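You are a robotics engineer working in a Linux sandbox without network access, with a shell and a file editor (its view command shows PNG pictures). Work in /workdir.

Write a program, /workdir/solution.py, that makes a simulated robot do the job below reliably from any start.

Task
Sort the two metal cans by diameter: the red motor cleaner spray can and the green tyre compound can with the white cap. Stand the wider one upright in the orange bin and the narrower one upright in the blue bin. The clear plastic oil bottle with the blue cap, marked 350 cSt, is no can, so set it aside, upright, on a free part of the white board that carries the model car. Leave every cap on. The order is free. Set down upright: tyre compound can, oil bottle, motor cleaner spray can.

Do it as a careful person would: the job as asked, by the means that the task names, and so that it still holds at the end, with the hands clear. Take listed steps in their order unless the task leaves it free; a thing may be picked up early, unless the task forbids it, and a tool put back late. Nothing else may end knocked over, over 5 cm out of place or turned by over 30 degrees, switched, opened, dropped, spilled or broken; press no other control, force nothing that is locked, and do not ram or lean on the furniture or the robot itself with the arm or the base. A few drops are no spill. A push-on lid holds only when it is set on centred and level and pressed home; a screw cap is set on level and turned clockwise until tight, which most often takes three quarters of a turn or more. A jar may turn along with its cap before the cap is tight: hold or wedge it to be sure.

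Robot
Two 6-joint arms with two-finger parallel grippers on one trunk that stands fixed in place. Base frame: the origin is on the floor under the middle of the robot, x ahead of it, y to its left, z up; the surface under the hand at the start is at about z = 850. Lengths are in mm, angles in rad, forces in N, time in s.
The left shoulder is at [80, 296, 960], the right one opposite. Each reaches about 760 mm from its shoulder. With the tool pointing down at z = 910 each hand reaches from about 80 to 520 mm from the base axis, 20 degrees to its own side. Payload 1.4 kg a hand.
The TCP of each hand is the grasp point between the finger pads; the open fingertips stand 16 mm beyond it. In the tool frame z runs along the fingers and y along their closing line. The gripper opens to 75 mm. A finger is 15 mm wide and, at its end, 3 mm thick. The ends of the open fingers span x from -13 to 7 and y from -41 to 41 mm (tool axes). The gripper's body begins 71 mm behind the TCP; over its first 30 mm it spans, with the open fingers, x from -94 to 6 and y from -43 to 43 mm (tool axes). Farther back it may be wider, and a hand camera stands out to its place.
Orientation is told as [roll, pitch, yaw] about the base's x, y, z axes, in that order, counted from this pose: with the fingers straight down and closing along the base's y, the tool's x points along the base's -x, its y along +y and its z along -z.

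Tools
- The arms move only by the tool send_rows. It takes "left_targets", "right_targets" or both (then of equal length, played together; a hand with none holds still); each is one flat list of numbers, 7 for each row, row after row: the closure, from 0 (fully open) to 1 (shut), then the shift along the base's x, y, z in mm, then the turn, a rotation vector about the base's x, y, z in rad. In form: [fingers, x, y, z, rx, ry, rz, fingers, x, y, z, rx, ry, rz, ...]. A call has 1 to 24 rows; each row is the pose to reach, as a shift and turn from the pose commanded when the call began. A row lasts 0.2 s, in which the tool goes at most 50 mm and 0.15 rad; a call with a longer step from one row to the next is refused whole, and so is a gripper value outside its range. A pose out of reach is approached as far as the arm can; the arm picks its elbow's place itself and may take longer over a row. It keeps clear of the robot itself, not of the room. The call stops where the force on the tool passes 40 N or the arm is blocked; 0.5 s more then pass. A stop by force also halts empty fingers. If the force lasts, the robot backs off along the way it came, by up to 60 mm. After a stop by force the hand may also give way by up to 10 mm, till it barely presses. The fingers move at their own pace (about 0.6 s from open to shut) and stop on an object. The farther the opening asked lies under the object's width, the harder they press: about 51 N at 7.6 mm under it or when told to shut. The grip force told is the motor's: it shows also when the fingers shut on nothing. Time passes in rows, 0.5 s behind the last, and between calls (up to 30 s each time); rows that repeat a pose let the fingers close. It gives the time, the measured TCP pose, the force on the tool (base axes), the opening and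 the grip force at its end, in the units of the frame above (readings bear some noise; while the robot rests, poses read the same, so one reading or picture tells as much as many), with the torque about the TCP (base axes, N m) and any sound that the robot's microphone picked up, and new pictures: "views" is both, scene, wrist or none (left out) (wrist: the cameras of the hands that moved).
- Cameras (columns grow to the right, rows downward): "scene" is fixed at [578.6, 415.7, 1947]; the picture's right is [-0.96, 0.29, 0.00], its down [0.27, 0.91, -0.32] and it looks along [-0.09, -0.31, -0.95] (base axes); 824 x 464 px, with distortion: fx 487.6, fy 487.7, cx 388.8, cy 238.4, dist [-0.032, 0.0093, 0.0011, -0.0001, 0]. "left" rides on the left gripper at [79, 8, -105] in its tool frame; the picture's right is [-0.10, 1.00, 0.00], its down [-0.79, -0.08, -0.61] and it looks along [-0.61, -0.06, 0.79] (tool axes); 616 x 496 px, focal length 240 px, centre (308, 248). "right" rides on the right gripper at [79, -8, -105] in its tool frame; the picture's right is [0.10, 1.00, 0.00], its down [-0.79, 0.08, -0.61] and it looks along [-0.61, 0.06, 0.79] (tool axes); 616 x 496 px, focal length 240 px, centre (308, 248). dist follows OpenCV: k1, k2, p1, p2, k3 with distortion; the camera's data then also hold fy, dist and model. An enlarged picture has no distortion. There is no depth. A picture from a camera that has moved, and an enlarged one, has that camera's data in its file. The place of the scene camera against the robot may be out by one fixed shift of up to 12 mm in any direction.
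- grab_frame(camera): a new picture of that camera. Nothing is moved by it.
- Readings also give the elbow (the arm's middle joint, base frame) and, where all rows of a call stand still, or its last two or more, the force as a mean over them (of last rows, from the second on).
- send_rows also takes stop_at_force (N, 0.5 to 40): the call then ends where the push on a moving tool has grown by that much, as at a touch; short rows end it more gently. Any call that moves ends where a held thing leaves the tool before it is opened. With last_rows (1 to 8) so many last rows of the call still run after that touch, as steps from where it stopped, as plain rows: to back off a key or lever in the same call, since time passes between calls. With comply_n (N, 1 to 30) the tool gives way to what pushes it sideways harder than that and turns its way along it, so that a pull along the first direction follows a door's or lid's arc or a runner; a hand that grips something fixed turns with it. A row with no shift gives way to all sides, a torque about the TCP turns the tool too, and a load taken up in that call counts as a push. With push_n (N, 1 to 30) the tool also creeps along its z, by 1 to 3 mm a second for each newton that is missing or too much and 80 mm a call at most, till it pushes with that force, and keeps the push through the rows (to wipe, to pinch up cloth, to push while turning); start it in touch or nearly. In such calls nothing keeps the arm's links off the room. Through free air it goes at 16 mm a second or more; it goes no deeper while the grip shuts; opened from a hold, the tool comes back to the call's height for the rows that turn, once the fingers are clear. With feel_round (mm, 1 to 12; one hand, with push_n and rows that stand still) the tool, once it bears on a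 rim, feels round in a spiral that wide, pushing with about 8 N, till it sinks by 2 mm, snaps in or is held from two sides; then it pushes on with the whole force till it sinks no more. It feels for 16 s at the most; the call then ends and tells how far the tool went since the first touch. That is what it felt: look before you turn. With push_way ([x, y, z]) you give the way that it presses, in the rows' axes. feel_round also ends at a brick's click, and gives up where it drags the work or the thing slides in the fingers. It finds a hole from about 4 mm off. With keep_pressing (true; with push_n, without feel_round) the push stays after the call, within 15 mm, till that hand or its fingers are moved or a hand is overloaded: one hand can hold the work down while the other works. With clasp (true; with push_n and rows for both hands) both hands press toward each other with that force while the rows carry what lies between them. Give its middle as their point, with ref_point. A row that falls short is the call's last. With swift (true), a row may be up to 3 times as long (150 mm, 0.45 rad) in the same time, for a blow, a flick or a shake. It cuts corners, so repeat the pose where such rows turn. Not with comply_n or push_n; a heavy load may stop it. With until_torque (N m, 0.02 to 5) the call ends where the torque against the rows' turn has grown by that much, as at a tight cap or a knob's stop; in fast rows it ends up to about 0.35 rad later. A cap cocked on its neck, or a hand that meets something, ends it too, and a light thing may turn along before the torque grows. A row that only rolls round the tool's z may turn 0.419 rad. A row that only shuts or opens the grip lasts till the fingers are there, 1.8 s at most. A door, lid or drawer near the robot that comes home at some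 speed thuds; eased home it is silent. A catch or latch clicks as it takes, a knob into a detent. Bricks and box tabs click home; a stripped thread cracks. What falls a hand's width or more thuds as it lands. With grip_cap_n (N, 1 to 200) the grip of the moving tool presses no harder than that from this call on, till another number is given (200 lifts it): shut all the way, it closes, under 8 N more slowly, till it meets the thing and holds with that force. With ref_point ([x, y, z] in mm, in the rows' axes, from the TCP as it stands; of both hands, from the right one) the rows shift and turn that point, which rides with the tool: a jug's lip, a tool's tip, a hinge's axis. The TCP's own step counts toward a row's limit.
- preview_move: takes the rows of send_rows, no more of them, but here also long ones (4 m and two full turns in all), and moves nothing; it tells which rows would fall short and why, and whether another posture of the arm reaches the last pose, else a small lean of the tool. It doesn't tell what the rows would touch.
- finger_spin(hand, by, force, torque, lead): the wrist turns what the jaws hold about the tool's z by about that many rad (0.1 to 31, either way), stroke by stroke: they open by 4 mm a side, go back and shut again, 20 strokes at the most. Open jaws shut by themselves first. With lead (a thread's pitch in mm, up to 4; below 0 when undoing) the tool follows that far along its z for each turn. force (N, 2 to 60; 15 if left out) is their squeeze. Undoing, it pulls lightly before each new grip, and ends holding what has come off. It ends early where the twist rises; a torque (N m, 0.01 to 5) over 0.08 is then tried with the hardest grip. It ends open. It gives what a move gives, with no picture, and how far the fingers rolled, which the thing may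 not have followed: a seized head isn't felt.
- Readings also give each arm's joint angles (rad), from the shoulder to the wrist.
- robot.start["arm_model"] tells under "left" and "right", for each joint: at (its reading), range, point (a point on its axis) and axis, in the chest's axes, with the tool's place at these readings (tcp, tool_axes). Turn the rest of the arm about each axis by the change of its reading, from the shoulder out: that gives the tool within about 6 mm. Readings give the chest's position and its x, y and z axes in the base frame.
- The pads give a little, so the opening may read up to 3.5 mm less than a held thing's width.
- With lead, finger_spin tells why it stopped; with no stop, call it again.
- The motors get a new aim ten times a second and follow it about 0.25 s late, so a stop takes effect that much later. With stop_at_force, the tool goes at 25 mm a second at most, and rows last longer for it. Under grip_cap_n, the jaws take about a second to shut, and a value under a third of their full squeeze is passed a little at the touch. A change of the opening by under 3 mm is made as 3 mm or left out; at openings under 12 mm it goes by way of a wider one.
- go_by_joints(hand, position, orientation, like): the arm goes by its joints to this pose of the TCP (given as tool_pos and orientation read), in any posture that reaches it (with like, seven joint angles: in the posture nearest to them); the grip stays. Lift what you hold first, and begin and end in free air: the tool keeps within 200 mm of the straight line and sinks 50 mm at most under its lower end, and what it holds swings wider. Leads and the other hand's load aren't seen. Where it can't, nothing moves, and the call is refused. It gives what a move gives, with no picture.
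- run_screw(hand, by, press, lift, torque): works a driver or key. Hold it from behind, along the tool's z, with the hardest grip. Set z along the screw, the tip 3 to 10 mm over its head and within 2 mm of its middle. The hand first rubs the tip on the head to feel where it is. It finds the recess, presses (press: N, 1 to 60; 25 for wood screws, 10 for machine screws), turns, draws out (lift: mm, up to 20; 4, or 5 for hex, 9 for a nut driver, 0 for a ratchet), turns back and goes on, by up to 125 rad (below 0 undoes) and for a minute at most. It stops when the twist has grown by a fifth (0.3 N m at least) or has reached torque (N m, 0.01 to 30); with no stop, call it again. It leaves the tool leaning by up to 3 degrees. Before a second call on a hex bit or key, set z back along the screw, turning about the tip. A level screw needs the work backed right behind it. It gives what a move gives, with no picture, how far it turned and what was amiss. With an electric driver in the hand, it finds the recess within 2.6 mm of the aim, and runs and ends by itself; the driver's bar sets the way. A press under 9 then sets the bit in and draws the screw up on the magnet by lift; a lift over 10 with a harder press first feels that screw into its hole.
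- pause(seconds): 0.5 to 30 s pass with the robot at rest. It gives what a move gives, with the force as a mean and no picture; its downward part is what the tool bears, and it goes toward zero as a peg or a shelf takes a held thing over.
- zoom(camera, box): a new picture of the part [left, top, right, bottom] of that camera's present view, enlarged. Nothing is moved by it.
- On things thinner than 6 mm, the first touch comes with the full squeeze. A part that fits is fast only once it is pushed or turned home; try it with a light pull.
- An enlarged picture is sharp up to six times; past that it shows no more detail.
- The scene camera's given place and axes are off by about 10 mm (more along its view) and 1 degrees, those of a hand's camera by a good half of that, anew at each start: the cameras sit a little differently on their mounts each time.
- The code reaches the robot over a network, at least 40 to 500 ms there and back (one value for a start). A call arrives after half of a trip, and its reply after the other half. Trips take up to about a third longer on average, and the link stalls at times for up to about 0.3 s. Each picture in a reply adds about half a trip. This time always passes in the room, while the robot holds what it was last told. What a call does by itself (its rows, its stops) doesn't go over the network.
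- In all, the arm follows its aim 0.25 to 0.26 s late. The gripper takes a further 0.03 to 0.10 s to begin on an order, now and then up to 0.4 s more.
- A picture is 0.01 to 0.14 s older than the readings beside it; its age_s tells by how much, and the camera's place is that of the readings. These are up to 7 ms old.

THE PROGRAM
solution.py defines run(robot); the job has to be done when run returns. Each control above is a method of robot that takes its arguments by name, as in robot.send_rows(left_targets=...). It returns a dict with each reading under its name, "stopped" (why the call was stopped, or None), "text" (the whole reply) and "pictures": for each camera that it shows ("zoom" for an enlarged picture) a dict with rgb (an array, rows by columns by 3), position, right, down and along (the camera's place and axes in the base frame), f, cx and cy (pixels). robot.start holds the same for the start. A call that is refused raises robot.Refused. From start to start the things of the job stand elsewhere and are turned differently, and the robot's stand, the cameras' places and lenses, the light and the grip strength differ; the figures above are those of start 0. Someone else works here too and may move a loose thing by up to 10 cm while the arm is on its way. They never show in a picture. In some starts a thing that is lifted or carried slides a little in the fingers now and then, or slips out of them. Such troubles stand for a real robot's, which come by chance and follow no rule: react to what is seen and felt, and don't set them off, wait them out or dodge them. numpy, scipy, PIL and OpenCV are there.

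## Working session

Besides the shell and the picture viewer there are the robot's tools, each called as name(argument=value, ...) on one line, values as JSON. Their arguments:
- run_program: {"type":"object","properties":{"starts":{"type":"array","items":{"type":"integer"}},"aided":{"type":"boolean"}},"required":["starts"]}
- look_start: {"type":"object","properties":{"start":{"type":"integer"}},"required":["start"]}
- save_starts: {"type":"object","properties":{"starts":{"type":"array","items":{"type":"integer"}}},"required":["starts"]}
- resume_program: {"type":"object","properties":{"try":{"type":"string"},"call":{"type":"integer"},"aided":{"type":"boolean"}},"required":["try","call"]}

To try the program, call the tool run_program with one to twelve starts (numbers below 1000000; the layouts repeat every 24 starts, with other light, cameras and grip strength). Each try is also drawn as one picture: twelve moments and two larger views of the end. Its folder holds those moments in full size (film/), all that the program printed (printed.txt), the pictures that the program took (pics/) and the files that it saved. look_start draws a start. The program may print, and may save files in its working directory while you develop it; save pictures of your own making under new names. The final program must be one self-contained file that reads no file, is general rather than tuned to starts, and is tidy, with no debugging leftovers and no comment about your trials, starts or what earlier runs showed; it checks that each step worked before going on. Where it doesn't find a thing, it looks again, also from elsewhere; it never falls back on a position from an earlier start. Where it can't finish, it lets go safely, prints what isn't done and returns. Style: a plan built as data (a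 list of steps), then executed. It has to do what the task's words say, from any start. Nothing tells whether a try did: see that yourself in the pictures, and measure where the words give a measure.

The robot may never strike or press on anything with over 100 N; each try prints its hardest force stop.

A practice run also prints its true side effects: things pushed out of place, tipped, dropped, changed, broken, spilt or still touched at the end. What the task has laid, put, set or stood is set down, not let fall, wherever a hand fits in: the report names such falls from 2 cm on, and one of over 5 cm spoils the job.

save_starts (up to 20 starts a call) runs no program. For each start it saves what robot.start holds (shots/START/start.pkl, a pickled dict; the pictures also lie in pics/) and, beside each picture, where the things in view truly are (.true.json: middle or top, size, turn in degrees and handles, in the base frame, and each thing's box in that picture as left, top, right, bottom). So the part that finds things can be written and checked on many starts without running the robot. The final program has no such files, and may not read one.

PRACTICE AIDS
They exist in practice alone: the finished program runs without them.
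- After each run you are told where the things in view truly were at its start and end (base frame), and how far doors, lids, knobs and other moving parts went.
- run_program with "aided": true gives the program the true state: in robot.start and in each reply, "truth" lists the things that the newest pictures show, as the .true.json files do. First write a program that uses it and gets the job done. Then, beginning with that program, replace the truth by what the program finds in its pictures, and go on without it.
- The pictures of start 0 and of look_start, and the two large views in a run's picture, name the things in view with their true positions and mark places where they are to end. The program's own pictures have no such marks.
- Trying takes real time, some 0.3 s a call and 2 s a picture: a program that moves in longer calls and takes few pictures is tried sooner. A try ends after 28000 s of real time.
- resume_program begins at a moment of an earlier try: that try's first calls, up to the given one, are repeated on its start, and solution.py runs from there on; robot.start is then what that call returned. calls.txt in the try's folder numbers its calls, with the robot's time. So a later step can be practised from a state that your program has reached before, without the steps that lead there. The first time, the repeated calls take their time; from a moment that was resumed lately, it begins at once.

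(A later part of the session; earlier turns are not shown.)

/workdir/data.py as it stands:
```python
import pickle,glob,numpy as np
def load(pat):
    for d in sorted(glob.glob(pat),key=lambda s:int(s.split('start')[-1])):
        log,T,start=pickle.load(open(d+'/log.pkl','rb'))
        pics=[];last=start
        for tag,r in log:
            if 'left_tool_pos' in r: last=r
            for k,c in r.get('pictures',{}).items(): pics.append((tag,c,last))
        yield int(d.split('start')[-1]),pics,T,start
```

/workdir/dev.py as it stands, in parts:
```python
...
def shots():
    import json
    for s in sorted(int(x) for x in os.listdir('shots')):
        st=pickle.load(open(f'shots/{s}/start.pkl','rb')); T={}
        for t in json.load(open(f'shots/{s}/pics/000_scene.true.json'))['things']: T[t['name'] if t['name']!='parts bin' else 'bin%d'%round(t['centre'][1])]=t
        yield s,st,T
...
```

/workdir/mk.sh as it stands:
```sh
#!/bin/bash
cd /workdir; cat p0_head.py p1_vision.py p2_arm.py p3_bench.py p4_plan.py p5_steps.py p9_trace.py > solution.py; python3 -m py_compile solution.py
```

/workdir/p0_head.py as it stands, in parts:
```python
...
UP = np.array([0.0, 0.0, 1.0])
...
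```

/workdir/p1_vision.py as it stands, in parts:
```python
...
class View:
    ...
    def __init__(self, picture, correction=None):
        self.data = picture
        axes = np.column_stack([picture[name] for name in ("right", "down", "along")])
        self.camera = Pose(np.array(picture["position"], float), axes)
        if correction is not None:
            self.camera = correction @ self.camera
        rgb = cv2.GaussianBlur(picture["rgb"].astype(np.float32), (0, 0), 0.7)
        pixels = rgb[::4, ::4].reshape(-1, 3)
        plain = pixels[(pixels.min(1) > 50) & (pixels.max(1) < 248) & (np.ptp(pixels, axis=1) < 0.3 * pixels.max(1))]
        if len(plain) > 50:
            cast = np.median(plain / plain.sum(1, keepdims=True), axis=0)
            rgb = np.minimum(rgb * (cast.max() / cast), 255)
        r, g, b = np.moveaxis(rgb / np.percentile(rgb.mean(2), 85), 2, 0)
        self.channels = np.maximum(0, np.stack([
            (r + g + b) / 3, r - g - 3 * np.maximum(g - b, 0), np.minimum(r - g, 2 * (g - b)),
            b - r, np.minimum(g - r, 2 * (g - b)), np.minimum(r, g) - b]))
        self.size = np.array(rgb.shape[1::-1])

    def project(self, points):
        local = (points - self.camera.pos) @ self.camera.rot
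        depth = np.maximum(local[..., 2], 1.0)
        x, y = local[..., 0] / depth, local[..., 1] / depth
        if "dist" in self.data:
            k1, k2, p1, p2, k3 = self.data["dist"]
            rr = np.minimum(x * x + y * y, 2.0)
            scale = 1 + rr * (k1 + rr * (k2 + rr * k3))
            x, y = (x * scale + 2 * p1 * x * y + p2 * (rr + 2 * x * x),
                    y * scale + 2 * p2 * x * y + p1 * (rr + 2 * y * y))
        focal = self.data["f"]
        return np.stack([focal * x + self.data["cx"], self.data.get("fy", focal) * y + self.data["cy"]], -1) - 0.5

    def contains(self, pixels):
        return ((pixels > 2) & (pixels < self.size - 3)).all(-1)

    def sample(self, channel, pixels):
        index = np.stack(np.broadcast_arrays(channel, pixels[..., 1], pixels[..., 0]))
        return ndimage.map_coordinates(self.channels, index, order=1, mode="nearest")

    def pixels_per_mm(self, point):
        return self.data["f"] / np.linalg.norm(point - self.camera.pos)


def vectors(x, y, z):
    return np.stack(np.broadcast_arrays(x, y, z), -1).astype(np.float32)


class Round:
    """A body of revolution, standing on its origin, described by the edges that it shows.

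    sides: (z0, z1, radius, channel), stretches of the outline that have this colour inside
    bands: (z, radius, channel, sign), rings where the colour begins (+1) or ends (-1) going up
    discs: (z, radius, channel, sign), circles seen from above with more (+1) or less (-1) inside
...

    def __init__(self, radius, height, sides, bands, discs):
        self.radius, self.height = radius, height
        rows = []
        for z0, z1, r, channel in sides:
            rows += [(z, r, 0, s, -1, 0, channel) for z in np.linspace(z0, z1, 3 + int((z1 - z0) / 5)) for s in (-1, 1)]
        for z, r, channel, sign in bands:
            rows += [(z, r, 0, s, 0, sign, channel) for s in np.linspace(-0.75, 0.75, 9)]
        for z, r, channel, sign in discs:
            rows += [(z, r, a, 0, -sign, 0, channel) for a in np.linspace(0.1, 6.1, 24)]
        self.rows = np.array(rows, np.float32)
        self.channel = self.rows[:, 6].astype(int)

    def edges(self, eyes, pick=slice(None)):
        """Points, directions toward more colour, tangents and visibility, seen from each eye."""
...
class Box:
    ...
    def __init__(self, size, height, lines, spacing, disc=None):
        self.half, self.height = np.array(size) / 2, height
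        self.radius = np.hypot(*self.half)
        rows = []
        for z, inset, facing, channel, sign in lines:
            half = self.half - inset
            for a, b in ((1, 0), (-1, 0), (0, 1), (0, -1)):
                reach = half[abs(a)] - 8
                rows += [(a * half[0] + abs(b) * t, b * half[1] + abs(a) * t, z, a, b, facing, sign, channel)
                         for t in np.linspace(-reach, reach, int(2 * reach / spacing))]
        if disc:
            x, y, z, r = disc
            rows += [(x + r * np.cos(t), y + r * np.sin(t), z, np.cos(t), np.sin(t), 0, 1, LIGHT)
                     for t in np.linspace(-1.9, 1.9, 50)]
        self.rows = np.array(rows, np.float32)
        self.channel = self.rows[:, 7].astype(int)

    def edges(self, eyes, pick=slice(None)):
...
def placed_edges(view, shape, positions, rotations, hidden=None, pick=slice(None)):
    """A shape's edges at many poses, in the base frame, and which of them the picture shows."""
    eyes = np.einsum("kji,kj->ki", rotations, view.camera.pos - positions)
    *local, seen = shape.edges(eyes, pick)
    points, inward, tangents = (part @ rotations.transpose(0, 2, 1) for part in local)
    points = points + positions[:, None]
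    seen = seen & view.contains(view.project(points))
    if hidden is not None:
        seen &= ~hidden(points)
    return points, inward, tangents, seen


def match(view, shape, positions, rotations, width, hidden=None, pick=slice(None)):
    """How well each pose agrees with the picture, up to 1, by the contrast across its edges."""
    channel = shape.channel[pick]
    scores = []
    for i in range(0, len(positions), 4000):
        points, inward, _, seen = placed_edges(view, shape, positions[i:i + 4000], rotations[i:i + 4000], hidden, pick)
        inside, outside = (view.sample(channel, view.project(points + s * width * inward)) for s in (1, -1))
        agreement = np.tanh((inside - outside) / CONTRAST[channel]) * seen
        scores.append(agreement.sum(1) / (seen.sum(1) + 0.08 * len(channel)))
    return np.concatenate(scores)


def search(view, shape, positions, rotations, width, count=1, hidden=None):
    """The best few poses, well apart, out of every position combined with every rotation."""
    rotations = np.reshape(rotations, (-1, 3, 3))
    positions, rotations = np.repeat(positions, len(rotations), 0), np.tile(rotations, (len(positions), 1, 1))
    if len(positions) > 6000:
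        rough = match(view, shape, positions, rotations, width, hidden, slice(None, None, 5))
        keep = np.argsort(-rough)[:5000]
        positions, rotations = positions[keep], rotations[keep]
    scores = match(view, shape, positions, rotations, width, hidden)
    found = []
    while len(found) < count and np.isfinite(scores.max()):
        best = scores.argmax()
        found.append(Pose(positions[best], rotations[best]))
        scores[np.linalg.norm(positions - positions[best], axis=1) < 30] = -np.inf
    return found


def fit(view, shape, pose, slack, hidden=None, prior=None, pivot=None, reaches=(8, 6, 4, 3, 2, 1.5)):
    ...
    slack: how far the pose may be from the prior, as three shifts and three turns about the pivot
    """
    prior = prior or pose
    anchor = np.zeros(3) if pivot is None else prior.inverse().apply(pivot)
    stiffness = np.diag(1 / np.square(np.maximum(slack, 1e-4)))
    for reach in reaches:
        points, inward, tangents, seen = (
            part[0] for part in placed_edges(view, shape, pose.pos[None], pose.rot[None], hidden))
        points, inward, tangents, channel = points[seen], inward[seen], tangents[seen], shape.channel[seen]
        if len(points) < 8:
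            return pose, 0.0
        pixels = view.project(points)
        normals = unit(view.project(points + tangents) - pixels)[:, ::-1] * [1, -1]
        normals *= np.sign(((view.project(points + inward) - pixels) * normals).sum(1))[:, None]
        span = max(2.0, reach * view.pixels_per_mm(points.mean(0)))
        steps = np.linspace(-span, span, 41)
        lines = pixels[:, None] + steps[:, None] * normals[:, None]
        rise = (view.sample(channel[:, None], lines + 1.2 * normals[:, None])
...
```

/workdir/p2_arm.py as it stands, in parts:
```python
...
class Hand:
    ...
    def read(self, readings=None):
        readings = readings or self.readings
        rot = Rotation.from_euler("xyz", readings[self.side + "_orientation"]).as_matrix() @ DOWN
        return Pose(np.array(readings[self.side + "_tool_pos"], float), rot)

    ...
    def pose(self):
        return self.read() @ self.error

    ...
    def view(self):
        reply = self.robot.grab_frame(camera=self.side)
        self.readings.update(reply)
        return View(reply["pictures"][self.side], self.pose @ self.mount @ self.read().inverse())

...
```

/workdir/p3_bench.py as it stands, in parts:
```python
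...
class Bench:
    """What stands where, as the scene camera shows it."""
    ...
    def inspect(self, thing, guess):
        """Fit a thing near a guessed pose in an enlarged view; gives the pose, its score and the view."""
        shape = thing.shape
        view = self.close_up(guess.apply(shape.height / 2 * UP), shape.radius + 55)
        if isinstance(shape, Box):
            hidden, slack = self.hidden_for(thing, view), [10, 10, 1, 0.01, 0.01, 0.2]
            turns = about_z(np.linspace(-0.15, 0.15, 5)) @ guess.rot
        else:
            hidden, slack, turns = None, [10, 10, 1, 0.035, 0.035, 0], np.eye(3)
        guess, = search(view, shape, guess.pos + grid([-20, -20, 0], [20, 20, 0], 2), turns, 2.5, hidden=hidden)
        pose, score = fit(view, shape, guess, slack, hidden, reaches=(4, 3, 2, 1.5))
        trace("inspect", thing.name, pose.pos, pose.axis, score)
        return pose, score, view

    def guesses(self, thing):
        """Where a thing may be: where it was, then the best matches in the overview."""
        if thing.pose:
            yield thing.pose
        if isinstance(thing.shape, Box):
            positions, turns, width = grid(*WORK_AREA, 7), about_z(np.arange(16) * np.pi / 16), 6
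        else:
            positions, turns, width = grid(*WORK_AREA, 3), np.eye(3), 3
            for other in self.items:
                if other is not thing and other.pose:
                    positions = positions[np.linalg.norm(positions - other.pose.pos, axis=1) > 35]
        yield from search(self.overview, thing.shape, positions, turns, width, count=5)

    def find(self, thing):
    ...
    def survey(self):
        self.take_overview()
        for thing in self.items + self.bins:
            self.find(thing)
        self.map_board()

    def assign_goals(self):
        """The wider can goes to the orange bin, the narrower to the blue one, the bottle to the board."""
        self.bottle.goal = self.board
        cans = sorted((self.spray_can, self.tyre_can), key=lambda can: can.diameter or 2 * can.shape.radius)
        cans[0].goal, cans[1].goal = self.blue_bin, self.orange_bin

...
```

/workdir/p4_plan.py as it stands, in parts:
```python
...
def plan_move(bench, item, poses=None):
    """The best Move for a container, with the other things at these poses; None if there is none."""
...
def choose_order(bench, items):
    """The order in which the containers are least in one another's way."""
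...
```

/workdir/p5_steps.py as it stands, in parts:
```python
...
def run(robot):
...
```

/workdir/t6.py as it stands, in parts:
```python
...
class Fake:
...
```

```bash
cd /workdir; cat p4_plan.py p5_steps.py p9_trace.py; cat t6.py dev.py
```

```text
# ---------------------------------------------------------------- choosing how to do each job

STAND_OFF = 100.0
BIN_FLOOR = 3.0


@dataclass
class Move:
    """How one container is taken to its place."""

    side: str
    held: Pose
    grasp: Pose
    target: Pose
    cost: float


def backed(pose, distance):
    return pose.shifted(-distance * pose.axis)


def jaw_opening(item):
    return min(OPEN, 2 * item.shape.radius + 26)


def release_opening(item):
    return min(OPEN, 2 * item.shape.radius + 14)


def penalty(gap):
    return (WANTED_CLEARANCE - gap) ** 2 / 40 + (1000 if gap < -2 else 0)


def cheapest(options, extra_cost, bound=np.inf):
    """The (cost, option) that is lowest once extra_cost(option), which is never negative, is added."""
    best = (bound, None)
    for cost, option in sorted(options, key=lambda pair: pair[0]):
        if cost >= best[0]:
            break
        best = min(best, (cost + extra_cost(option), option), key=lambda pair: pair[0])
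    return best


def hover_height(item):
    """How high a thing's foot is carried up to its place."""
    return LOW_THINGS + 30


def hover(side, item, target, held):
    """The tool's pose a little short of the place, from where the camera sees both."""
    tool = target @ held.inverse()
    back = unit(tool.axis * [-1, -1, 0])
    return within_reach(side, tool.shifted(45 * back + (hover_height(item) - target.pos[2]) * UP))


def plan_grasp(side, item, pitch, pillars):
    """The best (cost, tool pose) for gripping a standing container with the fingers at this pitch."""
    def extra_cost(grasp):
        path = [backed(grasp, STAND_OFF), grasp, within_reach(side, grasp.shifted(50 * UP))]
        gap = clearance(side, path, hand_balls(jaw_opening(item)), pillars, LOW_THINGS - 10)
        return penalty(gap) + 100 * max(0.0, 0.15 - reach_margin(side, grasp.pos, grasp.rot))

    point, lean = item.pose.apply(item.grip_height * UP), tipping(UP, item.pose.axis)
    options = [(5 * abs(swing), Pose(point, lean @ aim(bearing(side, point) + swing, pitch)))
               for swing in np.arange(-0.8, 0.81, 0.2)]
    return cheapest(options, extra_cost)


def plan_target(side, bench, item, held, pillars):
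    """The best (cost, pose of the container) for setting it down when it is held like this."""
    def extra_cost(target):
        tool = target @ held.inverse()
        path = [hover(side, item, target, held), tool.shifted(20 * UP), tool, backed(tool, 80)]
        gap = clearance(side, path, hand_balls(release_opening(item)), pillars, LOW_THINGS - 10)
        return penalty(gap) + 100 * max(0.0, 0.15 - reach_margin(side, tool.pos, tool.rot))

    places = bench.spots if item.goal is bench.board else [item.goal.pose.pos + BIN_FLOOR * UP]
    options = [(5 * abs(swing) + 0.2 * rank, Pose(place, about_z(bearing(side, place) + swing - heading(held))))
               for rank, place in enumerate(places) for swing in np.arange(-0.8, 0.81, 0.2)]
    return cheapest(options, extra_cost)


def heading(held):
    """The way that the fingers point, seen from above in the held thing's own frame."""
    forward = held.inverse().axis
    return np.arctan2(forward[1], forward[0])


def plan_move(bench, item, poses=None):
    """The best Move for a container, with the other things at these poses; None if there is none."""
    pillars = bench.pillars(without=[item], poses=poses)
    moves = []

    def extra_cost(option):
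        side, pitch = option
        grasp_cost, grasp = plan_grasp(side, item, pitch, pillars)
        if grasp_cost >= 1000:
            return np.inf
        held = grasp.inverse() @ item.pose
        target_cost, target = plan_target(side, bench, item, held, pillars)
        moves.append((option, Move(side, held, grasp, target, grasp_cost + target_cost)))
        return grasp_cost + target_cost

    middle = (item.pose.pos[1] + item.goal.pose.pos[1]) / 2
    options = [(10 * abs(pitch - 0.65) + (3 if middle * SIDE[side] < 0 else 0), (side, pitch))
               for side in SIDE for pitch in (0.45, 0.55, 0.65, 0.75, 0.85, 0.95, 1.1)]
    _, best = cheapest(options, extra_cost, bound=1000)
    return dict(moves).get(best)


def choose_order(bench, items):
    """The order in which the containers are least in one another's way."""
    moves = {}

    def total(order):
        cost, poses = 0.0, {}
        for rank, item in enumerate(order):
            key = (item, frozenset(poses))
            if key not in moves:
                moves[key] = plan_move(bench, item, poses)
            if moves[key] is None:
                cost += 1000 * (len(order) - rank)
                continue
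            cost, poses = cost + moves[key].cost, {**poses, item: moves[key].target}
        return cost

    return min(permutations(items), key=total)


# ---------------------------------------------------------------- the steps

MOVED = 28.0
ROUNDS = 9


class Worker:
    """The robot at the bench. Each public method is a step that checks its own outcome."""

    def __init__(self, robot):
        readings = dict(robot.start)
        self.hands = {side: Hand(robot, side, readings) for side in SIDE}
        self.bench = Bench(robot)
        self.hand, self.move = None, None

    def _travel(self, hand, goal, step=35.0):
        pillars = self.bench.pillars(without=[hand.load])
        path, gap = route(hand.side, hand.pose, goal, hand.balls(), pillars)
        trace("route", [p.pos for p in path], gap)
        hand.follow(path, step)

    def _sight(self, thing, window, view=None):
        """Look for a thing with the hand's camera and correct the hand's pose by it."""
        hand, shape = self.hand, thing.shape
        view = view or hand.view()
        behind_others = self.bench.hidden_for(hand.load or thing, view)

        def hidden(points):
            behind = hand.hides(view.camera.pos, points) | behind_others(points)
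            if hand.load:
                behind |= hand.load.hides(view.camera.pos, points, hand.pose @ hand.held)
            return behind

        boxy = isinstance(shape, Box)
        positions = thing.pose.pos + grid([-window, -window, -12], [window, window, 12], 4)
        slack = [8, 8, 8, 0.04, 0.04, 0.04 if boxy else 0.015]
        found = [fit(view, shape, guess, slack, hidden, prior=thing.pose, pivot=hand.pose.apply(WRIST))
                 for guess in search(view, shape, positions, thing.pose.rot, 4 if boxy else 3, 2, hidden)]
        seen, score = max(found, key=lambda result: result[1])
        offset = np.linalg.norm((seen.pos - thing.pose.pos)[:2])
        trace("sight", thing, seen, score, view, hand)
        if score < HAND_SCORE or offset > max(MOVED, window * 0.8):
            return False
        hand.trust(seen, thing.pose)
        return True

    def _check_load(self):
        """See how the load sits in the fingers now; gives the view."""
        hand = self.hand
        view, expected = hand.view(), hand.pose @ hand.held
        tool, grip = hand.pose, expected.apply(hand.load.grip_height * UP)
        shifts = grid([-12, 0, -45], [12, 0, 9], 3) @ np.array([unit(tool.axis * [1, 1, 0]), np.zeros(3), UP])
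        found = []
        for swing in np.linspace(-0.3, 0.3, 7):
            lean = turn(swing * tool.rot[:, 1])
            positions = grip + lean @ (expected.pos - grip) + shifts
            scores = match(view, hand.load.shape, positions, np.tile(lean @ expected.rot, (len(shifts), 1, 1)), 2.5)
            found.append((scores.max() - 0.1 * abs(swing), Pose(positions[scores.argmax()], lean @ expected.rot)))
        guess = max(found, key=lambda result: result[0])[1]
        seen, score = fit(view, hand.load.shape, guess, [8, 8, 8, 0.08, 0.08, 0], pivot=grip, reaches=(4, 3, 2, 1.5))
        trace("load", hand.load, seen, score, view, hand)
        if score > HAND_SCORE:
            hand.held = tool.inverse() @ seen
        return view

    def unfold(self):
        """Raise both hands straight out from among the things and take them to the sides."""
        for side, hand in self.hands.items():
            start = hand.pose
            hand.move(start.shifted([-6, 0, 100]), tolerance=25)
            hand.move(within_reach(side, Pose(np.r_[start.pos[:2] - [15, 0], 1090], aim(bearing(side, start.pos), 0.7))))
            hand.move(hand.rest)
            hand.calibrate()

    def survey(self):
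        self.bench.survey()
        self.bench.assign_goals()

    def approach(self, item):
        self.move = plan_move(self.bench, item)
        if self.move is None:
            raise Setback(f"there is no clear way to take the {item.name}")
        trace("move", self.move)
        self.hand = hand = self.hands[self.move.side]
        hand.closure = 1 - jaw_opening(item) / OPEN
        self._travel(hand, backed(self.move.grasp, STAND_OFF + 30))
        if not self._sight(item, 50):
            raise Setback(f"the {item.name} is not where it was")

    def grasp(self, item):
        hand, grasp = self.hand, self.move.grasp
        for distance in (85, 50, 25, 0):
            target = backed(grasp, distance)
            for _ in range(3):
                hand.move(target, step=15, tolerance=6)
                if not self._sight(item, 12):
                    raise Setback(f"the {item.name} is not where it was")
                miss = target.inverse().apply(hand.pose.pos)
                trace("miss", distance, miss)
                if abs(miss[1]) < 1.5 + distance / 25 and np.linalg.norm(miss) < 4 + distance / 8:
                    break
        hand.set_gap(0, grip_cap_n=item.grip_force)
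        if abs(hand.gap + 1.5 - 2 * item.shape.radius) > 6:
            raise Setback(f"the fingers closed to {hand.gap:.0f} mm, not on the {item.name}")
        hand.load, hand.held = item, hand.pose.inverse() @ item.pose

    def lift(self, item):
        hand = self.hand
        self._check_load()
        upright = Pose(item.pose.pos + 25 * UP, tipping(item.pose.axis, UP) @ item.pose.rot)
        hand.move(upright @ hand.held.inverse(), step=12)
        self._check_load()

    def carry(self, item):
        hand, bench = self.hand, self.bench
        hand.move(within_reach(hand.side, hand.pose.shifted((hover_height(item) - (hand.pose @ hand.held).pos[2]) * UP)), step=20)
        for _ in range(4):
            _, self.move.target = plan_target(hand.side, bench, item, hand.held, bench.pillars(without=[item]))
            self._travel(hand, hover(hand.side, item, self.move.target, hand.held), step=22)
            if self._sight(item.goal, 28, self._check_load()):
                return
            bench.take_overview()
            bench.find(item.goal)
        raise Setback(f"the {item.goal.name} is not where it was")

    def set_down(self, item):
        hand, target = self.hand, self.move.target
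        for height in ((62, 20) if item.goal in self.bench.bins else (25,)):
            above = target.shifted(height * UP)
            for _ in range(3):
                hand.move(above @ hand.held.inverse(), step=15, tolerance=4)
                self._sight(item.goal, 8, self._check_load())
                miss = (hand.pose @ hand.held).pos - above.pos
                trace("miss", height, miss)
                if np.linalg.norm(miss[:2]) < 4:
                    break
        for _ in range(4):
            before = hand.pose.pos[2]
            drop = max((hand.pose @ hand.held).pos[2] - target.pos[2], 0) + 5
            stopped = hand.go(hand.pose.shifted(-drop * UP), step=4, stop_at_force=10)
            trace("touch", drop, before - hand.pose.pos[2], (hand.pose @ hand.held).pos - target.pos)
            if stopped or before - hand.pose.pos[2] < 2:
                break
        item.pose = Pose((hand.pose @ hand.held).pos, target.rot)
        hand.load = None
        hand.set_gap(release_opening(item))

    def withdraw(self, item):
        hand = self.hand
        start = hand.pose
        hand.move(backed(start, 35), step=10)
        hand.move(backed(start, STAND_OFF), step=20)
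        self._travel(hand, hand.rest)

    def confirm(self, item):
        self.survey()
        if not self.bench.is_done(item):
            raise Setback(f"the {item.name} does not stand in its place")

    def recover(self):
        """Let go safely and clear the view."""
        for hand in self.hands.values():
            if np.linalg.norm(hand.pose.pos - hand.rest.pos) < 30:
                continue
            hand.load = None
            hand.set_gap(OPEN)
            hand.go(within_reach(hand.side, backed(hand.pose, 80)), step=15)
            self._travel(hand, hand.rest)


def build_plan(bench):
    """The steps that remain, as (step, container) pairs."""
    ready = [item for item in bench.items if item.pose and item.goal.pose and not bench.is_done(item)]
    steps = ("approach", "grasp", "lift", "carry", "set_down", "withdraw", "confirm")
    return [(step, item) for item in choose_order(bench, ready) for step in steps]


def run(robot):
    worker = Worker(robot)
    bench = worker.bench
    worker.unfold()
    worker.survey()
    for _ in range(ROUNDS):
        if all(bench.is_done(item) for item in bench.items):
            break
        try:
            for step, item in build_plan(bench):
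                trace("step", step, item.name)
                getattr(worker, step)(item)
        except Setback as setback:
            print(f"Setback: {setback}.")
            worker.recover()
            worker.survey()
    for item in bench.items:
        print(f"{'Done' if bench.is_done(item) else 'NOT done'}: {item.name} ({item.diameter:.0f} mm) to the {item.goal.name}.")


_log = open("trace.txt", "w", buffering=1)
_n = [0]
np.set_printoptions(precision=2, suppress=True, linewidth=200)


def _draw(view, shape, pose, name):
    im = cv2.resize(view.data["rgb"][..., ::-1], None, fx=1.5, fy=1.5)
    P, _, _, seen = (x[0] for x in placed_edges(view, shape, pose.pos[None], pose.rot[None]))
    for q in (view.project(P[seen]) + 0.5) * 1.5:
        cv2.circle(im, (int(q[0]), int(q[1])), 1, (0, 255, 0), -1)
    _n[0] += 1
    cv2.imwrite(f"fit{_n[0]:03d}_{name}.jpg", im[:560, 100:824])
    return _n[0]


def trace(kind, *a):
    r1 = lambda x: np.round(x, 1)
    if kind == "send":
        h, r = a
        extra = [l for l in r["text"].split("\n") if "sound" in l.lower() or "heard" in l.lower()]
        a = (h.side[0], r["time"], r1(h.pose.pos), "F", r[h.side + "_force"], "gap", h.gap, r[h.side + "_gripper_force"], r["stopped"] or "", *extra)
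    elif kind == "sight":
        t, seen, sc, view, h = a
        n = _draw(view, t.shape, seen, "sight")
        e = h.read().inverse() @ t.pose @ seen.inverse() @ h.pose
        a = (n, t.name[:10], "off", r1(seen.pos - t.pose.pos), r1(np.degrees(turn_between(t.pose.rot, seen.rot))), "score", round(float(sc), 2), "err", r1(e.pos), r1(np.degrees(turn_between(np.eye(3), e.rot))))
    elif kind == "load":
        t, seen, sc, view, h = a
        n = _draw(view, t.shape, seen, "load")
        e = h.pose @ h.held
        a = (n, t.name[:10], "slid", r1(seen.pos - e.pos), r1(np.degrees(turn_between(e.rot, seen.rot))), "score", round(float(sc), 2))
    elif kind == "move":
        m = a[0]
        a = (m.side, "pitch", round(float(angle_between(m.grasp.axis, -UP)), 2), "grasp", r1(m.grasp.pos), "swing", round(float(np.arctan2(m.grasp.axis[1], m.grasp.axis[0]) - bearing(m.side, m.grasp.pos)), 2), "target", r1(m.target.pos), "cost", round(float(m.cost), 1))
    elif kind == "route":
        a = (*[np.round(p) for p in a[0]], round(float(a[1])))
    elif kind == "spots":
        a = (np.round(a[0][:4, :2]).tolist(),)
    print(kind, *[round(float(x), 2) if isinstance(x, (float, np.floating)) else x for x in a], file=_log)
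from dev import *
import time
class Fake:
    def __init__(s,c): s.c=c; s.n=0
    def grab_frame(s,camera): return {'pictures':{'scene':s.c}}
    def zoom(s,camera,box):
        s.n+=1; c=s.c; k=3; l,t,r,b=box
        v=View(c); u,w=np.meshgrid(np.arange((r-l)*k),np.arange((b-t)*k))
        z=dict(c,f=c['f']*k,cx=(c['cx']-l)*k,cy=(c['cy']-t)*k); z.pop('dist'); z.pop('fy')
        P=v.camera.apply(vectors((u+.5-z['cx'])/z['f'],(w+.5-z['cy'])/z['f'],1)*1000); q=v.project(P).astype(np.float32)
        z['rgb']=cv2.remap(c['rgb'],q[...,0],q[...,1],cv2.INTER_CUBIC); return {'pictures':{'zoom':z}}
if __name__=='__main__':
  for s,st,T in shots():
    t0=time.time(); f=Fake(st['pictures']['scene']); b=Bench(f); b.survey(); b.assign_goals(); t1=time.time()
    bins=sorted([k for k in T if k.startswith('bin')],key=lambda k:-T[k]['centre'][1])
    e=[None if t.pose is None else int(np.linalg.norm((t.pose.pos-true_pose(T,n).pos)[:2])) for t,n in zip(b.items+b.bins,list(SH)+bins)]
    out=[]
    if None not in e:
        poses={}
        for it in choose_order(b,b.items):
            m=plan_move(b,it,poses)
            if m: poses[it]=m.target; out.append('%s %s p%.2f c%.0f'%(it.name[:3],m.side[0],angle_between(m.grasp.axis,-UP),m.cost))
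            else: out.append(it.name[:3]+' NONE')
    print(s,e,f.n,[int(i.diameter) for i in b.items],'%.0fs %.0fs'%(t1-t0,time.time()-t1),' | '.join(out))
import sys,os,pickle,glob
exec(''.join(open('/workdir/'+f).read() for f in ('p0_head.py','p1_vision.py','p2_arm.py','p3_bench.py','p4_plan.py','p5_steps.py'))); trace=lambda *a:None
from mont import mont
from data import load
np.set_printoptions(precision=1,suppress=True,linewidth=200)
def tool(r,h): return Pose(np.array(r[h+'_tool_pos'],float), Rotation.from_euler('xyz',r[h+'_orientation']).as_matrix()@DOWN)
COL=[(0,255,0),(255,255,0),(255,255,0),(0,255,255),(255,0,255),(255,0,0)]
def draw(view,items,S=3,pad=25,size=None):
    im=cv2.resize(view.data['rgb'][...,::-1],None,fx=S,fy=S,interpolation=cv2.INTER_CUBIC); al=[]
    for shape,pose in items:
        P,_,_,seen=(x[0] for x in placed_edges(view,shape,pose.pos[None],pose.rot[None]))
        uv=(view.project(P[seen])+0.5)*S-0.5; al.append(uv)
        for q,ch in zip(uv,shape.channel[seen]): cv2.circle(im,tuple(np.round(q*16).astype(int)),20,COL[ch],-1,cv2.LINE_AA,4)
    al=np.vstack(al)
    if pad is None or not len(al): return im
    c=(al.min(0)+al.max(0))/2; w=np.ptp(al,axis=0).max()/2+pad*S
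    return cv2.getRectSubPix(im,(int(2*w),int(2*w)),tuple(float(x) for x in c))
def residuals(view,shape,pose,span=3):
    P,N,T,seen=(x[0] for x in placed_edges(view,shape,pose.pos[None],pose.rot[None]))
    px=view.project(P); n=unit(view.project(P+T)-px)[:,::-1]*[1,-1]
    g=((view.project(P+N)-px)*n).sum(1); n*=np.sign(g)[:,None]; g=np.abs(g)+1e-6
    st=np.linspace(-span,span,61); L=px[:,None]+(st[None,:,None]*g[:,None,None])*n[:,None]
    rise=view.sample(shape.channel[:,None],L+1.2*n[:,None])-view.sample(shape.channel[:,None],L-1.2*n[:,None])
    b=rise.argmax(1); s=rise.max(1)/CONTRAST[shape.channel]
    return np.where(seen&(s>0.3),st[b],np.nan), np.where(seen,s,np.nan)
SH={'motor cleaner can':SPRAY_CAN,'tyre compound can':TYRE_CAN,'damper oil bottle':OIL_BOTTLE}
def mount(c,r,h):
    v=View(c); t=tool(r,h); F=Fingers()
    p=search(v,F,t.pos+grid([-15]*3,[15]*3,3),t.rot,2)[0]
    p,sc=fit(v,F,p,[8]*3+[.01]*3,prior=t)
    return p.inverse()@t
def true_pose(T,n):
    t=T[n]; c=np.array(t['centre'],float)
    if n.startswith('bin'): return Pose(np.r_[c[:2],850],about_z(np.radians(t['yaw'])))
    R=turn([0,-np.radians(t['tilt']),0])
    return Pose(c-R[:,2]*t['size'][2]/2,R)
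def shape_of(T,n):
    if n in SH: return SH[n]
    return ORANGE_BIN if n==max((k for k in T if k.startswith('bin')),key=lambda k:T[k]['centre'][1]) else BLUE_BIN
def shots():
    import json
    for s in sorted(int(x) for x in os.listdir('shots')):
        st=pickle.load(open(f'shots/{s}/start.pkl','rb')); T={}
        for t in json.load(open(f'shots/{s}/pics/000_scene.true.json'))['things']: T[t['name'] if t['name']!='parts bin' else 'bin%d'%round(t['centre'][1])]=t
        yield s,st,T
class Multi:
    def __init__(s,items): s.items=items; s.channel=np.concatenate([a.channel for a,b in items])
    def edges(s,eyes,pick=slice(None)):
        out=[]
        for sh,p in s.items:
            P,N,T,v=sh.edges(p.inverse().apply(eyes)); out.append((p.apply(P),N@p.rot.T,T@p.rot.T,v))
        return [np.concatenate(x,1)[:,pick] for x in zip(*out)]
def true_cam(c,T):
    v=View(c); items=[(shape_of(T,n),true_pose(T,n)) for n in T if n.startswith('bin')]+[(BOARD,Pose(np.r_[T['set-up board']['centre'][:2],850.]))]
    M=Multi(items); p=search(v,M,grid([-60,-60,0],[60,60,0],4),np.eye(3),5)[0]
    p,sc=fit(v,M,p,[30,30,30,.03,.03,.03],pivot=np.array([500,0,850.]),reaches=(16,12,8,6,4,3,2))
    return p.inverse(),sc
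```

```bash
kill -- -$(cat /tmp/bash_jobs.1000/f69fafd94cc3/pid); sleep 1; cd /workdir; cat > t7.py <<'E'
from t6 import *
import cProfile,pstats
it=shots()
s,st,T=next(it)
f=Fake(st['pictures']['scene']); b=Bench(f)
cProfile.run('b.survey()','/tmp/p1'); b.assign_goals()
pstats.Stats('/tmp/p1').sort_stats('cumtime').print_stats(18)
print([t.pose.pos for t in b.items+b.bins],flush=True)
cProfile.run('m=plan_move(b,b.items[0])','/tmp/p2')
pstats.Stats('/tmp/p2').sort_stats('cumtime').print_stats(12)
print(m)
E
timeout 200 python3 -u t7.py 2>&1 | cut -c1-160 | grep -v '^$'
```

```text
Fri Dec 25 16:04:05 2026    /tmp/p1
         137506 function calls (137498 primitive calls) in 18.652 seconds
   Ordered by: cumulative time
   List reduced from 283 to 18 due to restriction <18>
   ncalls  tottime  percall  cumtime  percall filename:lineno(function)
        1    0.000    0.000   18.652   18.652 {built-in method builtins.exec}
        1    0.000    0.000   18.652   18.652 <string>:1(<module>)
        1    0.000    0.000   18.652   18.652 <string>:728(survey)
       20    0.020    0.001   17.365    0.868 <string>:243(search)
       43    0.219    0.005   17.336    0.403 <string>:231(match)
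        5    0.000    0.000   16.497    3.299 <string>:677(find)
       18    0.003    0.000   13.675    0.760 <string>:664(guesses)
      265    0.273    0.001    9.876    0.037 <string>:219(placed_edges)
      603    0.419    0.001    7.211    0.012 <string>:237(<genexpr>)
     1080    5.485    0.005    5.786    0.005 <string>:96(project)
      534    0.010    0.000    3.930    0.007 <string>:112(sample)
      534    3.609    0.007    3.609    0.007 {built-in method scipy.ndimage._nd_image.geometric_transform}
     1060    2.830    0.003    2.833    0.003 <string>:223(<genexpr>)
       13    0.001    0.000    2.816    0.217 <string>:650(inspect)
      167    0.771    0.005    1.806    0.011 <string>:182(edges)
      810    0.013    0.000    1.532    0.002 <string>:120(vectors)
Traceback (most recent call last):
  File "/workdir/t7.py", line 8, in <module>
    print([t.pose.pos for t in b.items+b.bins],flush=True)
           ^^^^^^^^^^
AttributeError: 'NoneType' object has no attribute 'pos'bash: kill: (-1784) - No such process
```

```bash
cat /tmp/bash_jobs.1000/f69fafd94cc3/stdout; ps aux | grep t6 | head -3
```

```text
0 [10, None, 7, 6, 9] 14 [67, 0, 39] 16s 0s 
1 [7, None, 1, None, 4] 18 [67, 0, 41] 16s 0s 
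2 [0, 6, 1, 0, 1] 6 [67, 53, 40] 14s 7s mot l p0.65 c0 | tyr l p0.65 c2 | oil l p0.75 c7
3 [4, None, 4, 5, 5] 26 [67, 0, 38] 19s 0s 
4 [3, 8, 3, 2, 2] 14 [66, 54, 40] 16s 2s mot l p0.65 c0 | tyr r p0.65 c0 | oil l p0.75 c1
5 [5, 6, 4, 4, 3] 6 [67, 53, 38] 13s 6s mot l p0.66 c0 | tyr r p0.67 c2 | oil l p0.75 c7
6 [433, None, 6, 5, 7] 18 [66, 0, 39] 15s 0s 
7 [319, 182, 4, 3, 1] 18 [62, 52, 39] 16s 6s tyr r p0.75 c10 | oil l p0.75 c9 | mot l p0.75 c0
8 [4, None, 6, 645, 5] 14 [66, 0, 44] 16s 0s 
9 [5, None, 2, 4, 4] 14 [66, 0, 41] 17s 0s 
12 [6, None, 5, 7, 6] 16 [66, 0, 40] 20s 0s 
13 [0, 6, 2, None, 2] 10 [67, 53, 41] 27s 0s 
14 [6, None, 5, 6, 6] 10 [66, 0, 40] 25s 0s 
15 [267, None, 5, 3, 6] 14 [63, 0, 39] 25s 0s 
16 [2, 6, 2, 1, 1] 10 [66, 53, 40] 19s 2s tyr r p0.65 c4 | oil r p0.65 c0 | mot l p0.65 c0
17 [340, None, 4, None, 5] 22 [66, 0, 38] 20s 0s 
18 [350, None, 1, 3, 3] 22 [69, 0, 44] 22s 0s 
19 [5, None, 3, 4, 4] 22 [67, 0, 38] 22s 0s 
20 [9, 6, 5, None, 4] 22 [67, 52, 37] 23s 0s 
21 [5, None, 4, 5, 5] 14 [66, 0, 41] 20s 0s 
22 [377, None, 783, 1, 1] 22 [65, 0, 39] 20s 0s 
23 [1, 5, 0, 581, 2] 10 [66, 53, 38] 17s 5s oil l p0.75 c23 | tyr r p0.68 c1 | mot NONE
24 [320, 267, 3, 4, 3] 14 [66, 49, 39] 17s 5s mot l p0.75 c0 | oil l p0.64 c7 | tyr NONE
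25 [6, 193, 6, 4, 6] 22 [67, 53, 40] 23s 5s mot l p0.65 c0 | oil l p0.65 c5 | tyr NONE
26 [2, 3, 1, 1, 2] 6 [66, 53, 39] 17s 7s mot l p0.65 c0 | tyr l p0.66 c1 | oil l p0.65 c7
28 [4, None, 3, 5, 3] 18 [66, 0, 40] 18s 0s 
29 [363, None, 3, 2, 3] 18 [66, 0, 39] 16s 0s 
30 [442, None, 4, 4, 6] 26 [63, 0, 42] 19s 0s 
31 [312, None, 6, 5, 4] 18 [64, 0, 40] 18s 0s 
32 [0, None, 0, 1, 0] 14 [66, 0, 40] 18s 0s 
33 [5, 10, 4, 3, 9] 14 [66, 52, 40] 19s 2s mot l p0.65 c0 | tyr r p0.68 c5 | oil r p0.65 c0
agent     1922  0.0  0.0   4320  2644 ?        S    16:04   0:00 grep t6
```

```bash
cd /workdir; python3 - <<'E'
s=open('p1_vision.py').read()
s=s.replace('''        self.channels = np.maximum(0, np.stack([
            (r + g + b) / 3, r - g - 3 * np.maximum(g - b, 0), np.minimum(r - g, 2 * (g - b)),
            b - r, np.minimum(g - r, 2 * (g - b)), np.minimum(r, g) - b]))
        self.size = np.array(rgb.shape[1::-1])
''','''        self.channels = np.maximum(0, np.stack([
            (r + g + b) / 3, r - g - 3 * np.maximum(g - b, 0), np.minimum(r - g, 2 * (g - b)),
            b - r, np.minimum(g - r, 2 * (g - b)), np.minimum(r, g) - b])).astype(np.float32)
        self.size = np.array(rgb.shape[1::-1])
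''')
old=s[s.index("    def project(self, points):"):s.index("    def pixels_per_mm")]
new='''    def project(self, points):
        points = np.asarray(points)
        offsets = (points - self.camera.pos.astype(points.dtype)).reshape(-1, 3)
        x, y, depth = self.camera.rot.T.astype(points.dtype) @ offsets.T
        depth = np.maximum(depth, 1.0)
        x, y = x / depth, y / depth
        if "dist" in self.data:
            k1, k2, p1, p2, k3 = map(float, self.data["dist"])
            rr = np.minimum(x * x + y * y, 2.0)
            scale = 1 + rr * (k1 + rr * (k2 + rr * k3))
            x, y = (x * scale + 2 * p1 * x * y + p2 * (rr + 2 * x * x),
                    y * scale + 2 * p2 * x * y + p1 * (rr + 2 * y * y))
        fx, fy, cx, cy = (float(self.data.get(key, self.data["f"])) for key in ("f", "fy", "cx", "cy"))
        return np.stack([fx * x + cx - 0.5, fy * y + cy - 0.5], -1).reshape(*points.shape[:-1], 2)

    def contains(self, pixels):
        x, y = pixels[..., 0], pixels[..., 1]
        return (x > 2) & (y > 2) & (x < self.size[0] - 3) & (y < self.size[1] - 3)

    def sample(self, channel, pixels):
        """The values of one channel, or of a channel for each point, at rows of pixels."""
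        width, height = map(int, self.size)
        x = np.clip(pixels[..., 0], 0, width - 1).astype(np.float32)
        y = (np.clip(pixels[..., 1], 0, height - 1) + channel * height).astype(np.float32)
        return cv2.remap(self.channels.reshape(-1, width), x, y, cv2.INTER_LINEAR, borderMode=cv2.BORDER_REPLICATE)

    def tint(self, channel, points, extent):
        """How much of a colour shows within an extent of each point."""
        size = 1 + int(2 * extent * self.pixels_per_mm(points.mean(0)))
        x, y = np.clip(self.project(points), 0, self.size - 1).astype(int).T
        return cv2.blur(self.channels[channel], (size, size))[y, x]

'''
s=s.replace(old,new)
s=s.replace('''    eyes = np.einsum("kji,kj->ki", rotations, view.camera.pos - positions)
    *local, seen = shape.edges(eyes, pick)
    points, inward, tangents = (part @ rotations.transpose(0, 2, 1) for part in local)
    points = points + positions[:, None]
''','''    eyes = np.einsum("kji,kj->ki", rotations, view.camera.pos - positions).astype(np.float32)
    *local, seen = shape.edges(eyes, pick)
    turns = np.ascontiguousarray(rotations.transpose(0, 2, 1), np.float32)
    points, inward, tangents = (part @ turns for part in local)
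    points = points + positions[:, None].astype(np.float32)
''')
s=s.replace('''    for i in range(0, len(positions), 4000):
        points, inward, _, seen = placed_edges(view, shape, positions[i:i + 4000], rotations[i:i + 4000], hidden, pick)
        inside, outside = (view.sample(channel, view.project(points + s * width * inward)) for s in (1, -1))
''','''    for i in range(0, len(positions), 500):
        points, inward, _, seen = placed_edges(view, shape, positions[i:i + 500], rotations[i:i + 500], hidden, pick)
        inside, outside = (view.sample(channel, view.project(points + s * float(width) * inward)) for s in (1, -1))
''')
s=s.replace('''        points, inward, tangents, channel = points[seen], inward[seen], tangents[seen], shape.channel[seen]
''','''        points, inward, tangents = (part[seen].astype(float) for part in (points, inward, tangents))
        channel = shape.channel[seen]
''')
s=s.replace('''    if len(positions) > 6000:
        rough = match(view, shape, positions, rotations, width, hidden, slice(None, None, 5))
        keep = np.argsort(-rough)[:5000]''','''    if len(positions) > 4000:
        rough = match(view, shape, positions, rotations, width, hidden, slice(None, None, 4))
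        keep = np.argsort(-rough)[:2500]''')
s=s.replace('''    def __init__(self, radius, height, sides, bands, discs):
        self.radius, self.height = radius, height
''','''    def __init__(self, radius, height, sides, bands, discs):
        self.radius, self.height, self.colour = radius, height, sides[0][3]
''')
s=s.replace('''        self.radius = np.hypot(*self.half)
''','''        self.radius, self.colour = np.hypot(*self.half), lines[0][3]
''')
open('p1_vision.py','w').write(s)
s=open('p3_bench.py').read()
s=s.replace('''        yield from search(self.overview, thing.shape, positions, turns, width, count=5)
''','''        shape = thing.shape
        tint = self.overview.tint(shape.colour, positions + 0.6 * shape.height * UP, 0.7 * shape.radius + 15)
        yield from search(self.overview, shape, positions[tint >= np.percentile(tint, 80)], turns, width, count=5)
''')
open('p3_bench.py','w').write(s)
E
cat > t7.py <<'E'
from t6 import *
import cProfile,pstats
for s,st,T in shots():
    if s==2: break
f=Fake(st['pictures']['scene']); b=Bench(f)
cProfile.run('b.survey()','/tmp/p1'); b.assign_goals()
pstats.Stats('/tmp/p1').sort_stats('cumtime').print_stats(18)
print([t.pose.pos for t in b.items+b.bins],flush=True)
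cProfile.run('m=choose_order(b,b.items)','/tmp/p2')
pstats.Stats('/tmp/p2').sort_stats('cumtime').print_stats(12)
E
timeout 200 python3 -u t7.py 2>&1 | cut -c1-130 | grep -v '^$'
```

```text
Fri Dec 25 16:04:58 2026    /tmp/p1
         175275 function calls (175267 primitive calls) in 6.087 seconds
   Ordered by: cumulative time
   List reduced from 285 to 18 due to restriction <18>
   ncalls  tottime  percall  cumtime  percall filename:lineno(function)
        1    0.000    0.000    6.087    6.087 {built-in method builtins.exec}
        1    0.000    0.000    6.087    6.087 <string>:1(<module>)
        1    0.000    0.000    6.087    6.087 <string>:744(survey)
       12    0.005    0.000    3.540    0.295 <string>:256(search)
       28    0.129    0.005    3.539    0.126 <string>:244(match)
        5    0.000    0.000    3.377    0.675 <string>:693(find)
       10    0.013    0.001    2.083    0.208 <string>:678(guesses)
      424    0.161    0.000    2.040    0.005 <string>:231(placed_edges)
       14    0.845    0.060    1.688    0.121 <string>:78(__init__)
     1418    1.266    0.001    1.448    0.001 <string>:96(project)
        1    0.000    0.000    1.424    1.424 <string>:637(take_overview)
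     1176    0.101    0.000    1.362    0.001 <string>:250(<genexpr>)
        1    0.009    0.009    1.287    1.287 <string>:713(map_board)
        5    0.001    0.000    1.286    0.257 <string>:664(inspect)
        6    0.001    0.000    0.767    0.128 <string>:649(close_up)
        6    0.011    0.002    0.643    0.107 /workdir/t6.py:6(zoom)
       20    0.001    0.000    0.510    0.026 <string>:661(<lambda>)
[array([515.3, 145.5, 850.1]), array([523.8, -78.2, 850.1]), array([525.6,  59.2, 850. ]), array([349.7, 278.8, 850. ]), array([34
Fri Dec 25 16:05:09 2026    /tmp/p2
         2882540 function calls (2870712 primitive calls) in 10.598 seconds
   Ordered by: cumulative time
   List reduced from 187 to 12 due to restriction <12>
   ncalls  tottime  percall  cumtime  percall filename:lineno(function)
        1    0.000    0.000   10.609   10.609 {built-in method builtins.exec}
        1    0.000    0.000   10.609   10.609 <string>:1(<module>)
        1    0.000    0.000   10.609   10.609 <string>:873(choose_order)
  11669/1    0.016    0.000   10.609   10.609 {built-in method builtins.min}
        6    0.000    0.000   10.609    1.768 <string>:877(total)
       12    0.000    0.000   10.609    0.884 <string>:851(plan_move)
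   172/12    0.034    0.000   10.592    0.883 <string>:796(cheapest)
      100    0.007    0.000   10.591    0.106 <string>:856(extra_cost)
       60    0.016    0.000    7.710    0.128 <string>:831(plan_target)
     3020    0.066    0.000    7.540    0.002 <string>:833(extra_cost)
     3660    0.948    0.000    6.941    0.002 <string>:422(clearance)
    10980    1.338    0.000    3.764    0.000 <string>:366(reach_margin)
```

```bash
cd /workdir; ./mk.sh; python3 -c "import ast;ast.parse(open('solution.py').read())"
```

```text
(no output)
```

run_program(starts=[0,2])

```text
start 0: the program crashed; ended at 8 s after 4 calls; force stops 0; side effects: none; picture: runs/007_start0/film.png
truly, at the start (base frame, mm): tyre compound can middle [527.0, -30.0, 897.0], turned -90.0 degrees; parts bin middle [376.0, -71.0, 875.0], turned 170.0 degrees; damper oil bottle middle [482.0, 118.0, 905.0], turned -22.0 degrees; set-up board middle [808.0, 150.0, 860.0], turned -90.0 degrees; motor cleaner can middle [436.0, 276.0, 939.0], turned 75.0 degrees; parts bin middle [412.0, 442.0, 875.0], turned 19.0 degrees; spray button middle [436.0, 276.0, 1037.0], slid to -0.0 (shut 0.0, open 3.0); oil bottle cap middle [482.0, 118.0, 955.0], turned -22.0 degrees; dusting brush middle [638.0, -344.0, 858.0], turned -20.0 degrees; spur gear middle [660.0, -204.0, 859.0], turned -90.0 degrees; parts tray middle [660.0, -180.0, 863.0], turned -90.0 degrees; dauber cap middle [526.0, -30.0, 907.0], turned -90.0 degrees; spur gear middle [660.0, -154.0, 859.0], turned -90.0 degrees; rear axle middle [649.0, 142.0, 904.0], turned to 0.0 degrees (shut 0.0, open 360.0); wheel hub middle [649.0, 104.0, 904.0], turned to 0.0 degrees (shut 0.0, open 360.0); sponge middle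 [750.0, -450.0, 869.0]
truly, at the end (base frame, mm): tyre compound can middle [527.0, -30.0, 897.0], turned -90.0 degrees; parts bin middle [376.0, -71.0, 875.0], turned 170.0 degrees; damper oil bottle middle [482.0, 118.0, 905.0], turned -22.0 degrees; set-up board middle [808.0, 150.0, 860.0], turned -90.0 degrees; motor cleaner can middle [436.0, 276.0, 939.0], turned 75.0 degrees; parts bin middle [412.0, 442.0, 875.0], turned 19.0 degrees; dusting brush middle [638.0, -344.0, 858.0], turned -20.0 degrees; spur gear middle [660.0, -204.0, 859.0], turned -90.0 degrees; parts tray middle [660.0, -180.0, 863.0], turned -90.0 degrees; dauber cap middle [526.0, -30.0, 907.0], turned -90.0 degrees; spur gear middle [660.0, -154.0, 859.0], turned -90.0 degrees; sponge middle [750.0, -450.0, 869.0]; spray button middle [436.0, 276.0, 1037.0], slid to -0.0 (shut 0.0, open 3.0); hex driver middle [815.0, -312.0, 938.0], turned -90.0 degrees; hex driver middle [815.0, -276.0, 938.0], turned -90.0 degrees; driver stand middle [815.0, -330.0, 876.0], turned -90.0 degrees
truly, parts that move: spray button slides from 0 (shut) to 3 (open) mm: -0 at the start, -0 to -0 on the way, -0 at the end; rear axle turns from 0 (shut) to 360 (open) degrees: 0 at the start, 0 to 0 on the way, 0 at the end; wheel hub turns from 0 (shut) to 360 (open) degrees: 0 at the start, 0 to 0 on the way, 0 at the end; tyres drawer slides from 0 (shut) to 380 (open) mm: 0 at the start, 0 to 0 on the way, 0 at the end
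Traceback (most recent call last):
  File "solution.py", line 1072, in run
    worker.unfold()
    ~~~~~~~~~~~~~^^
  File "solution.py", line 964, in unfold
    hand.calibrate()
    ~~~~~~~~~~~~~~^^
  File "solution.py", line 558, in calibrate
    view, tool = View(reply["pictures"][self.side]), self.read(reply)
                                                     ~~~~~~~~~^^^^^^^
  File "solution.py", line 494, in read
    rot = Rotation.from_euler("xyz", readings[self.side + "_orientation"]).as_matrix() @ DOWN
                                     ~~~~~~~~^^^^^^^^^^^^^^^^^^^^^^^^^^^^
KeyError: 'left_orientation'

start 2: the program crashed; ended at 9 s after 6 calls; force stops 0; side effects: none; picture: runs/007_start2/film.png
truly, at the start (base frame, mm): tyre compound can middle [527.0, -80.0, 897.0], turned -90.0 degrees; parts bin middle [345.0, -77.0, 875.0], turned 155.0 degrees; damper oil bottle middle [527.0, 60.0, 905.0], turned 129.0 degrees; set-up board middle [808.0, 100.0, 860.0], turned -90.0 degrees; motor cleaner can middle [516.0, 145.0, 939.0], turned 8.0 degrees; parts bin middle [350.0, 278.0, 875.0], turned 164.0 degrees; measuring cup middle [380.0, 120.0, 879.0], turned -90.0 degrees; spray button middle [516.0, 145.0, 1037.0], slid to -0.0 (shut 0.0, open 3.0); cleaning swab middle [715.0, 352.0, 855.0], turned -22.0 degrees; dauber cap middle [526.0, -80.0, 907.0], turned -90.0 degrees; oil bottle cap middle [527.0, 60.0, 955.0], turned 129.0 degrees; rear axle middle [649.0, 92.0, 904.0], turned to 0.0 degrees (shut 0.0, open 360.0); battery pack middle [650.0, 520.0, 862.0], turned -83.0 degrees; spur gear middle [660.0, -254.0, 859.0], turned -90.0 degrees; dusting brush middle [638.0, -394.0, 858.0], turned -20.0 degrees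; parts tray middle [660.0, -230.0, 863.0], turned -90.0 degrees
truly, at the end (base frame, mm): tyre compound can middle [527.0, -80.0, 897.0], turned -90.0 degrees; parts bin middle [345.0, -77.0, 875.0], turned 155.0 degrees; damper oil bottle middle [527.0, 60.0, 905.0], turned 129.0 degrees; set-up board middle [808.0, 100.0, 860.0], turned -90.0 degrees; motor cleaner can middle [516.0, 145.0, 939.0], turned 8.0 degrees; parts bin middle [350.0, 278.0, 875.0], turned 164.0 degrees; dauber cap middle [526.0, -80.0, 907.0], turned -90.0 degrees; spur gear middle [660.0, -254.0, 859.0], turned -90.0 degrees; dusting brush middle [638.0, -394.0, 858.0], turned -20.0 degrees; parts tray middle [660.0, -230.0, 863.0], turned -90.0 degrees; spur gear middle [660.0, -204.0, 859.0], turned -90.0 degrees; oil bottle cap middle [527.0, 60.0, 955.0], turned 129.0 degrees; sponge middle [750.0, -500.0, 869.0]; measuring cup middle [380.0, 120.0, 879.0], turned -90.0 degrees; driver stand middle [815.0, -380.0, 876.0], turned -90.0 degrees; hex driver middle [815.0, -398.0, 938.0], turned -90.0 degrees
truly, parts that move: spray button slides from 0 (shut) to 3 (open) mm: -0 at the start, -0 to -0 on the way, -0 at the end; rear axle turns from 0 (shut) to 360 (open) degrees: 0 at the start, 0 to 0 on the way, 0 at the end
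Traceback (most recent call last):
  File "solution.py", line 1072, in run
    worker.unfold()
    ~~~~~~~~~~~~~^^
  File "solution.py", line 964, in unfold
    hand.calibrate()
    ~~~~~~~~~~~~~~^^
  File "solution.py", line 558, in calibrate
    view, tool = View(reply["pictures"][self.side]), self.read(reply)
                                                     ~~~~~~~~~^^^^^^^
  File "solution.py", line 494, in read
    rot = Rotation.from_euler("xyz", readings[self.side + "_orientation"]).as_matrix() @ DOWN
                                     ~~~~~~~~^^^^^^^^^^^^^^^^^^^^^^^^^^^^
KeyError: 'left_orientation'
```

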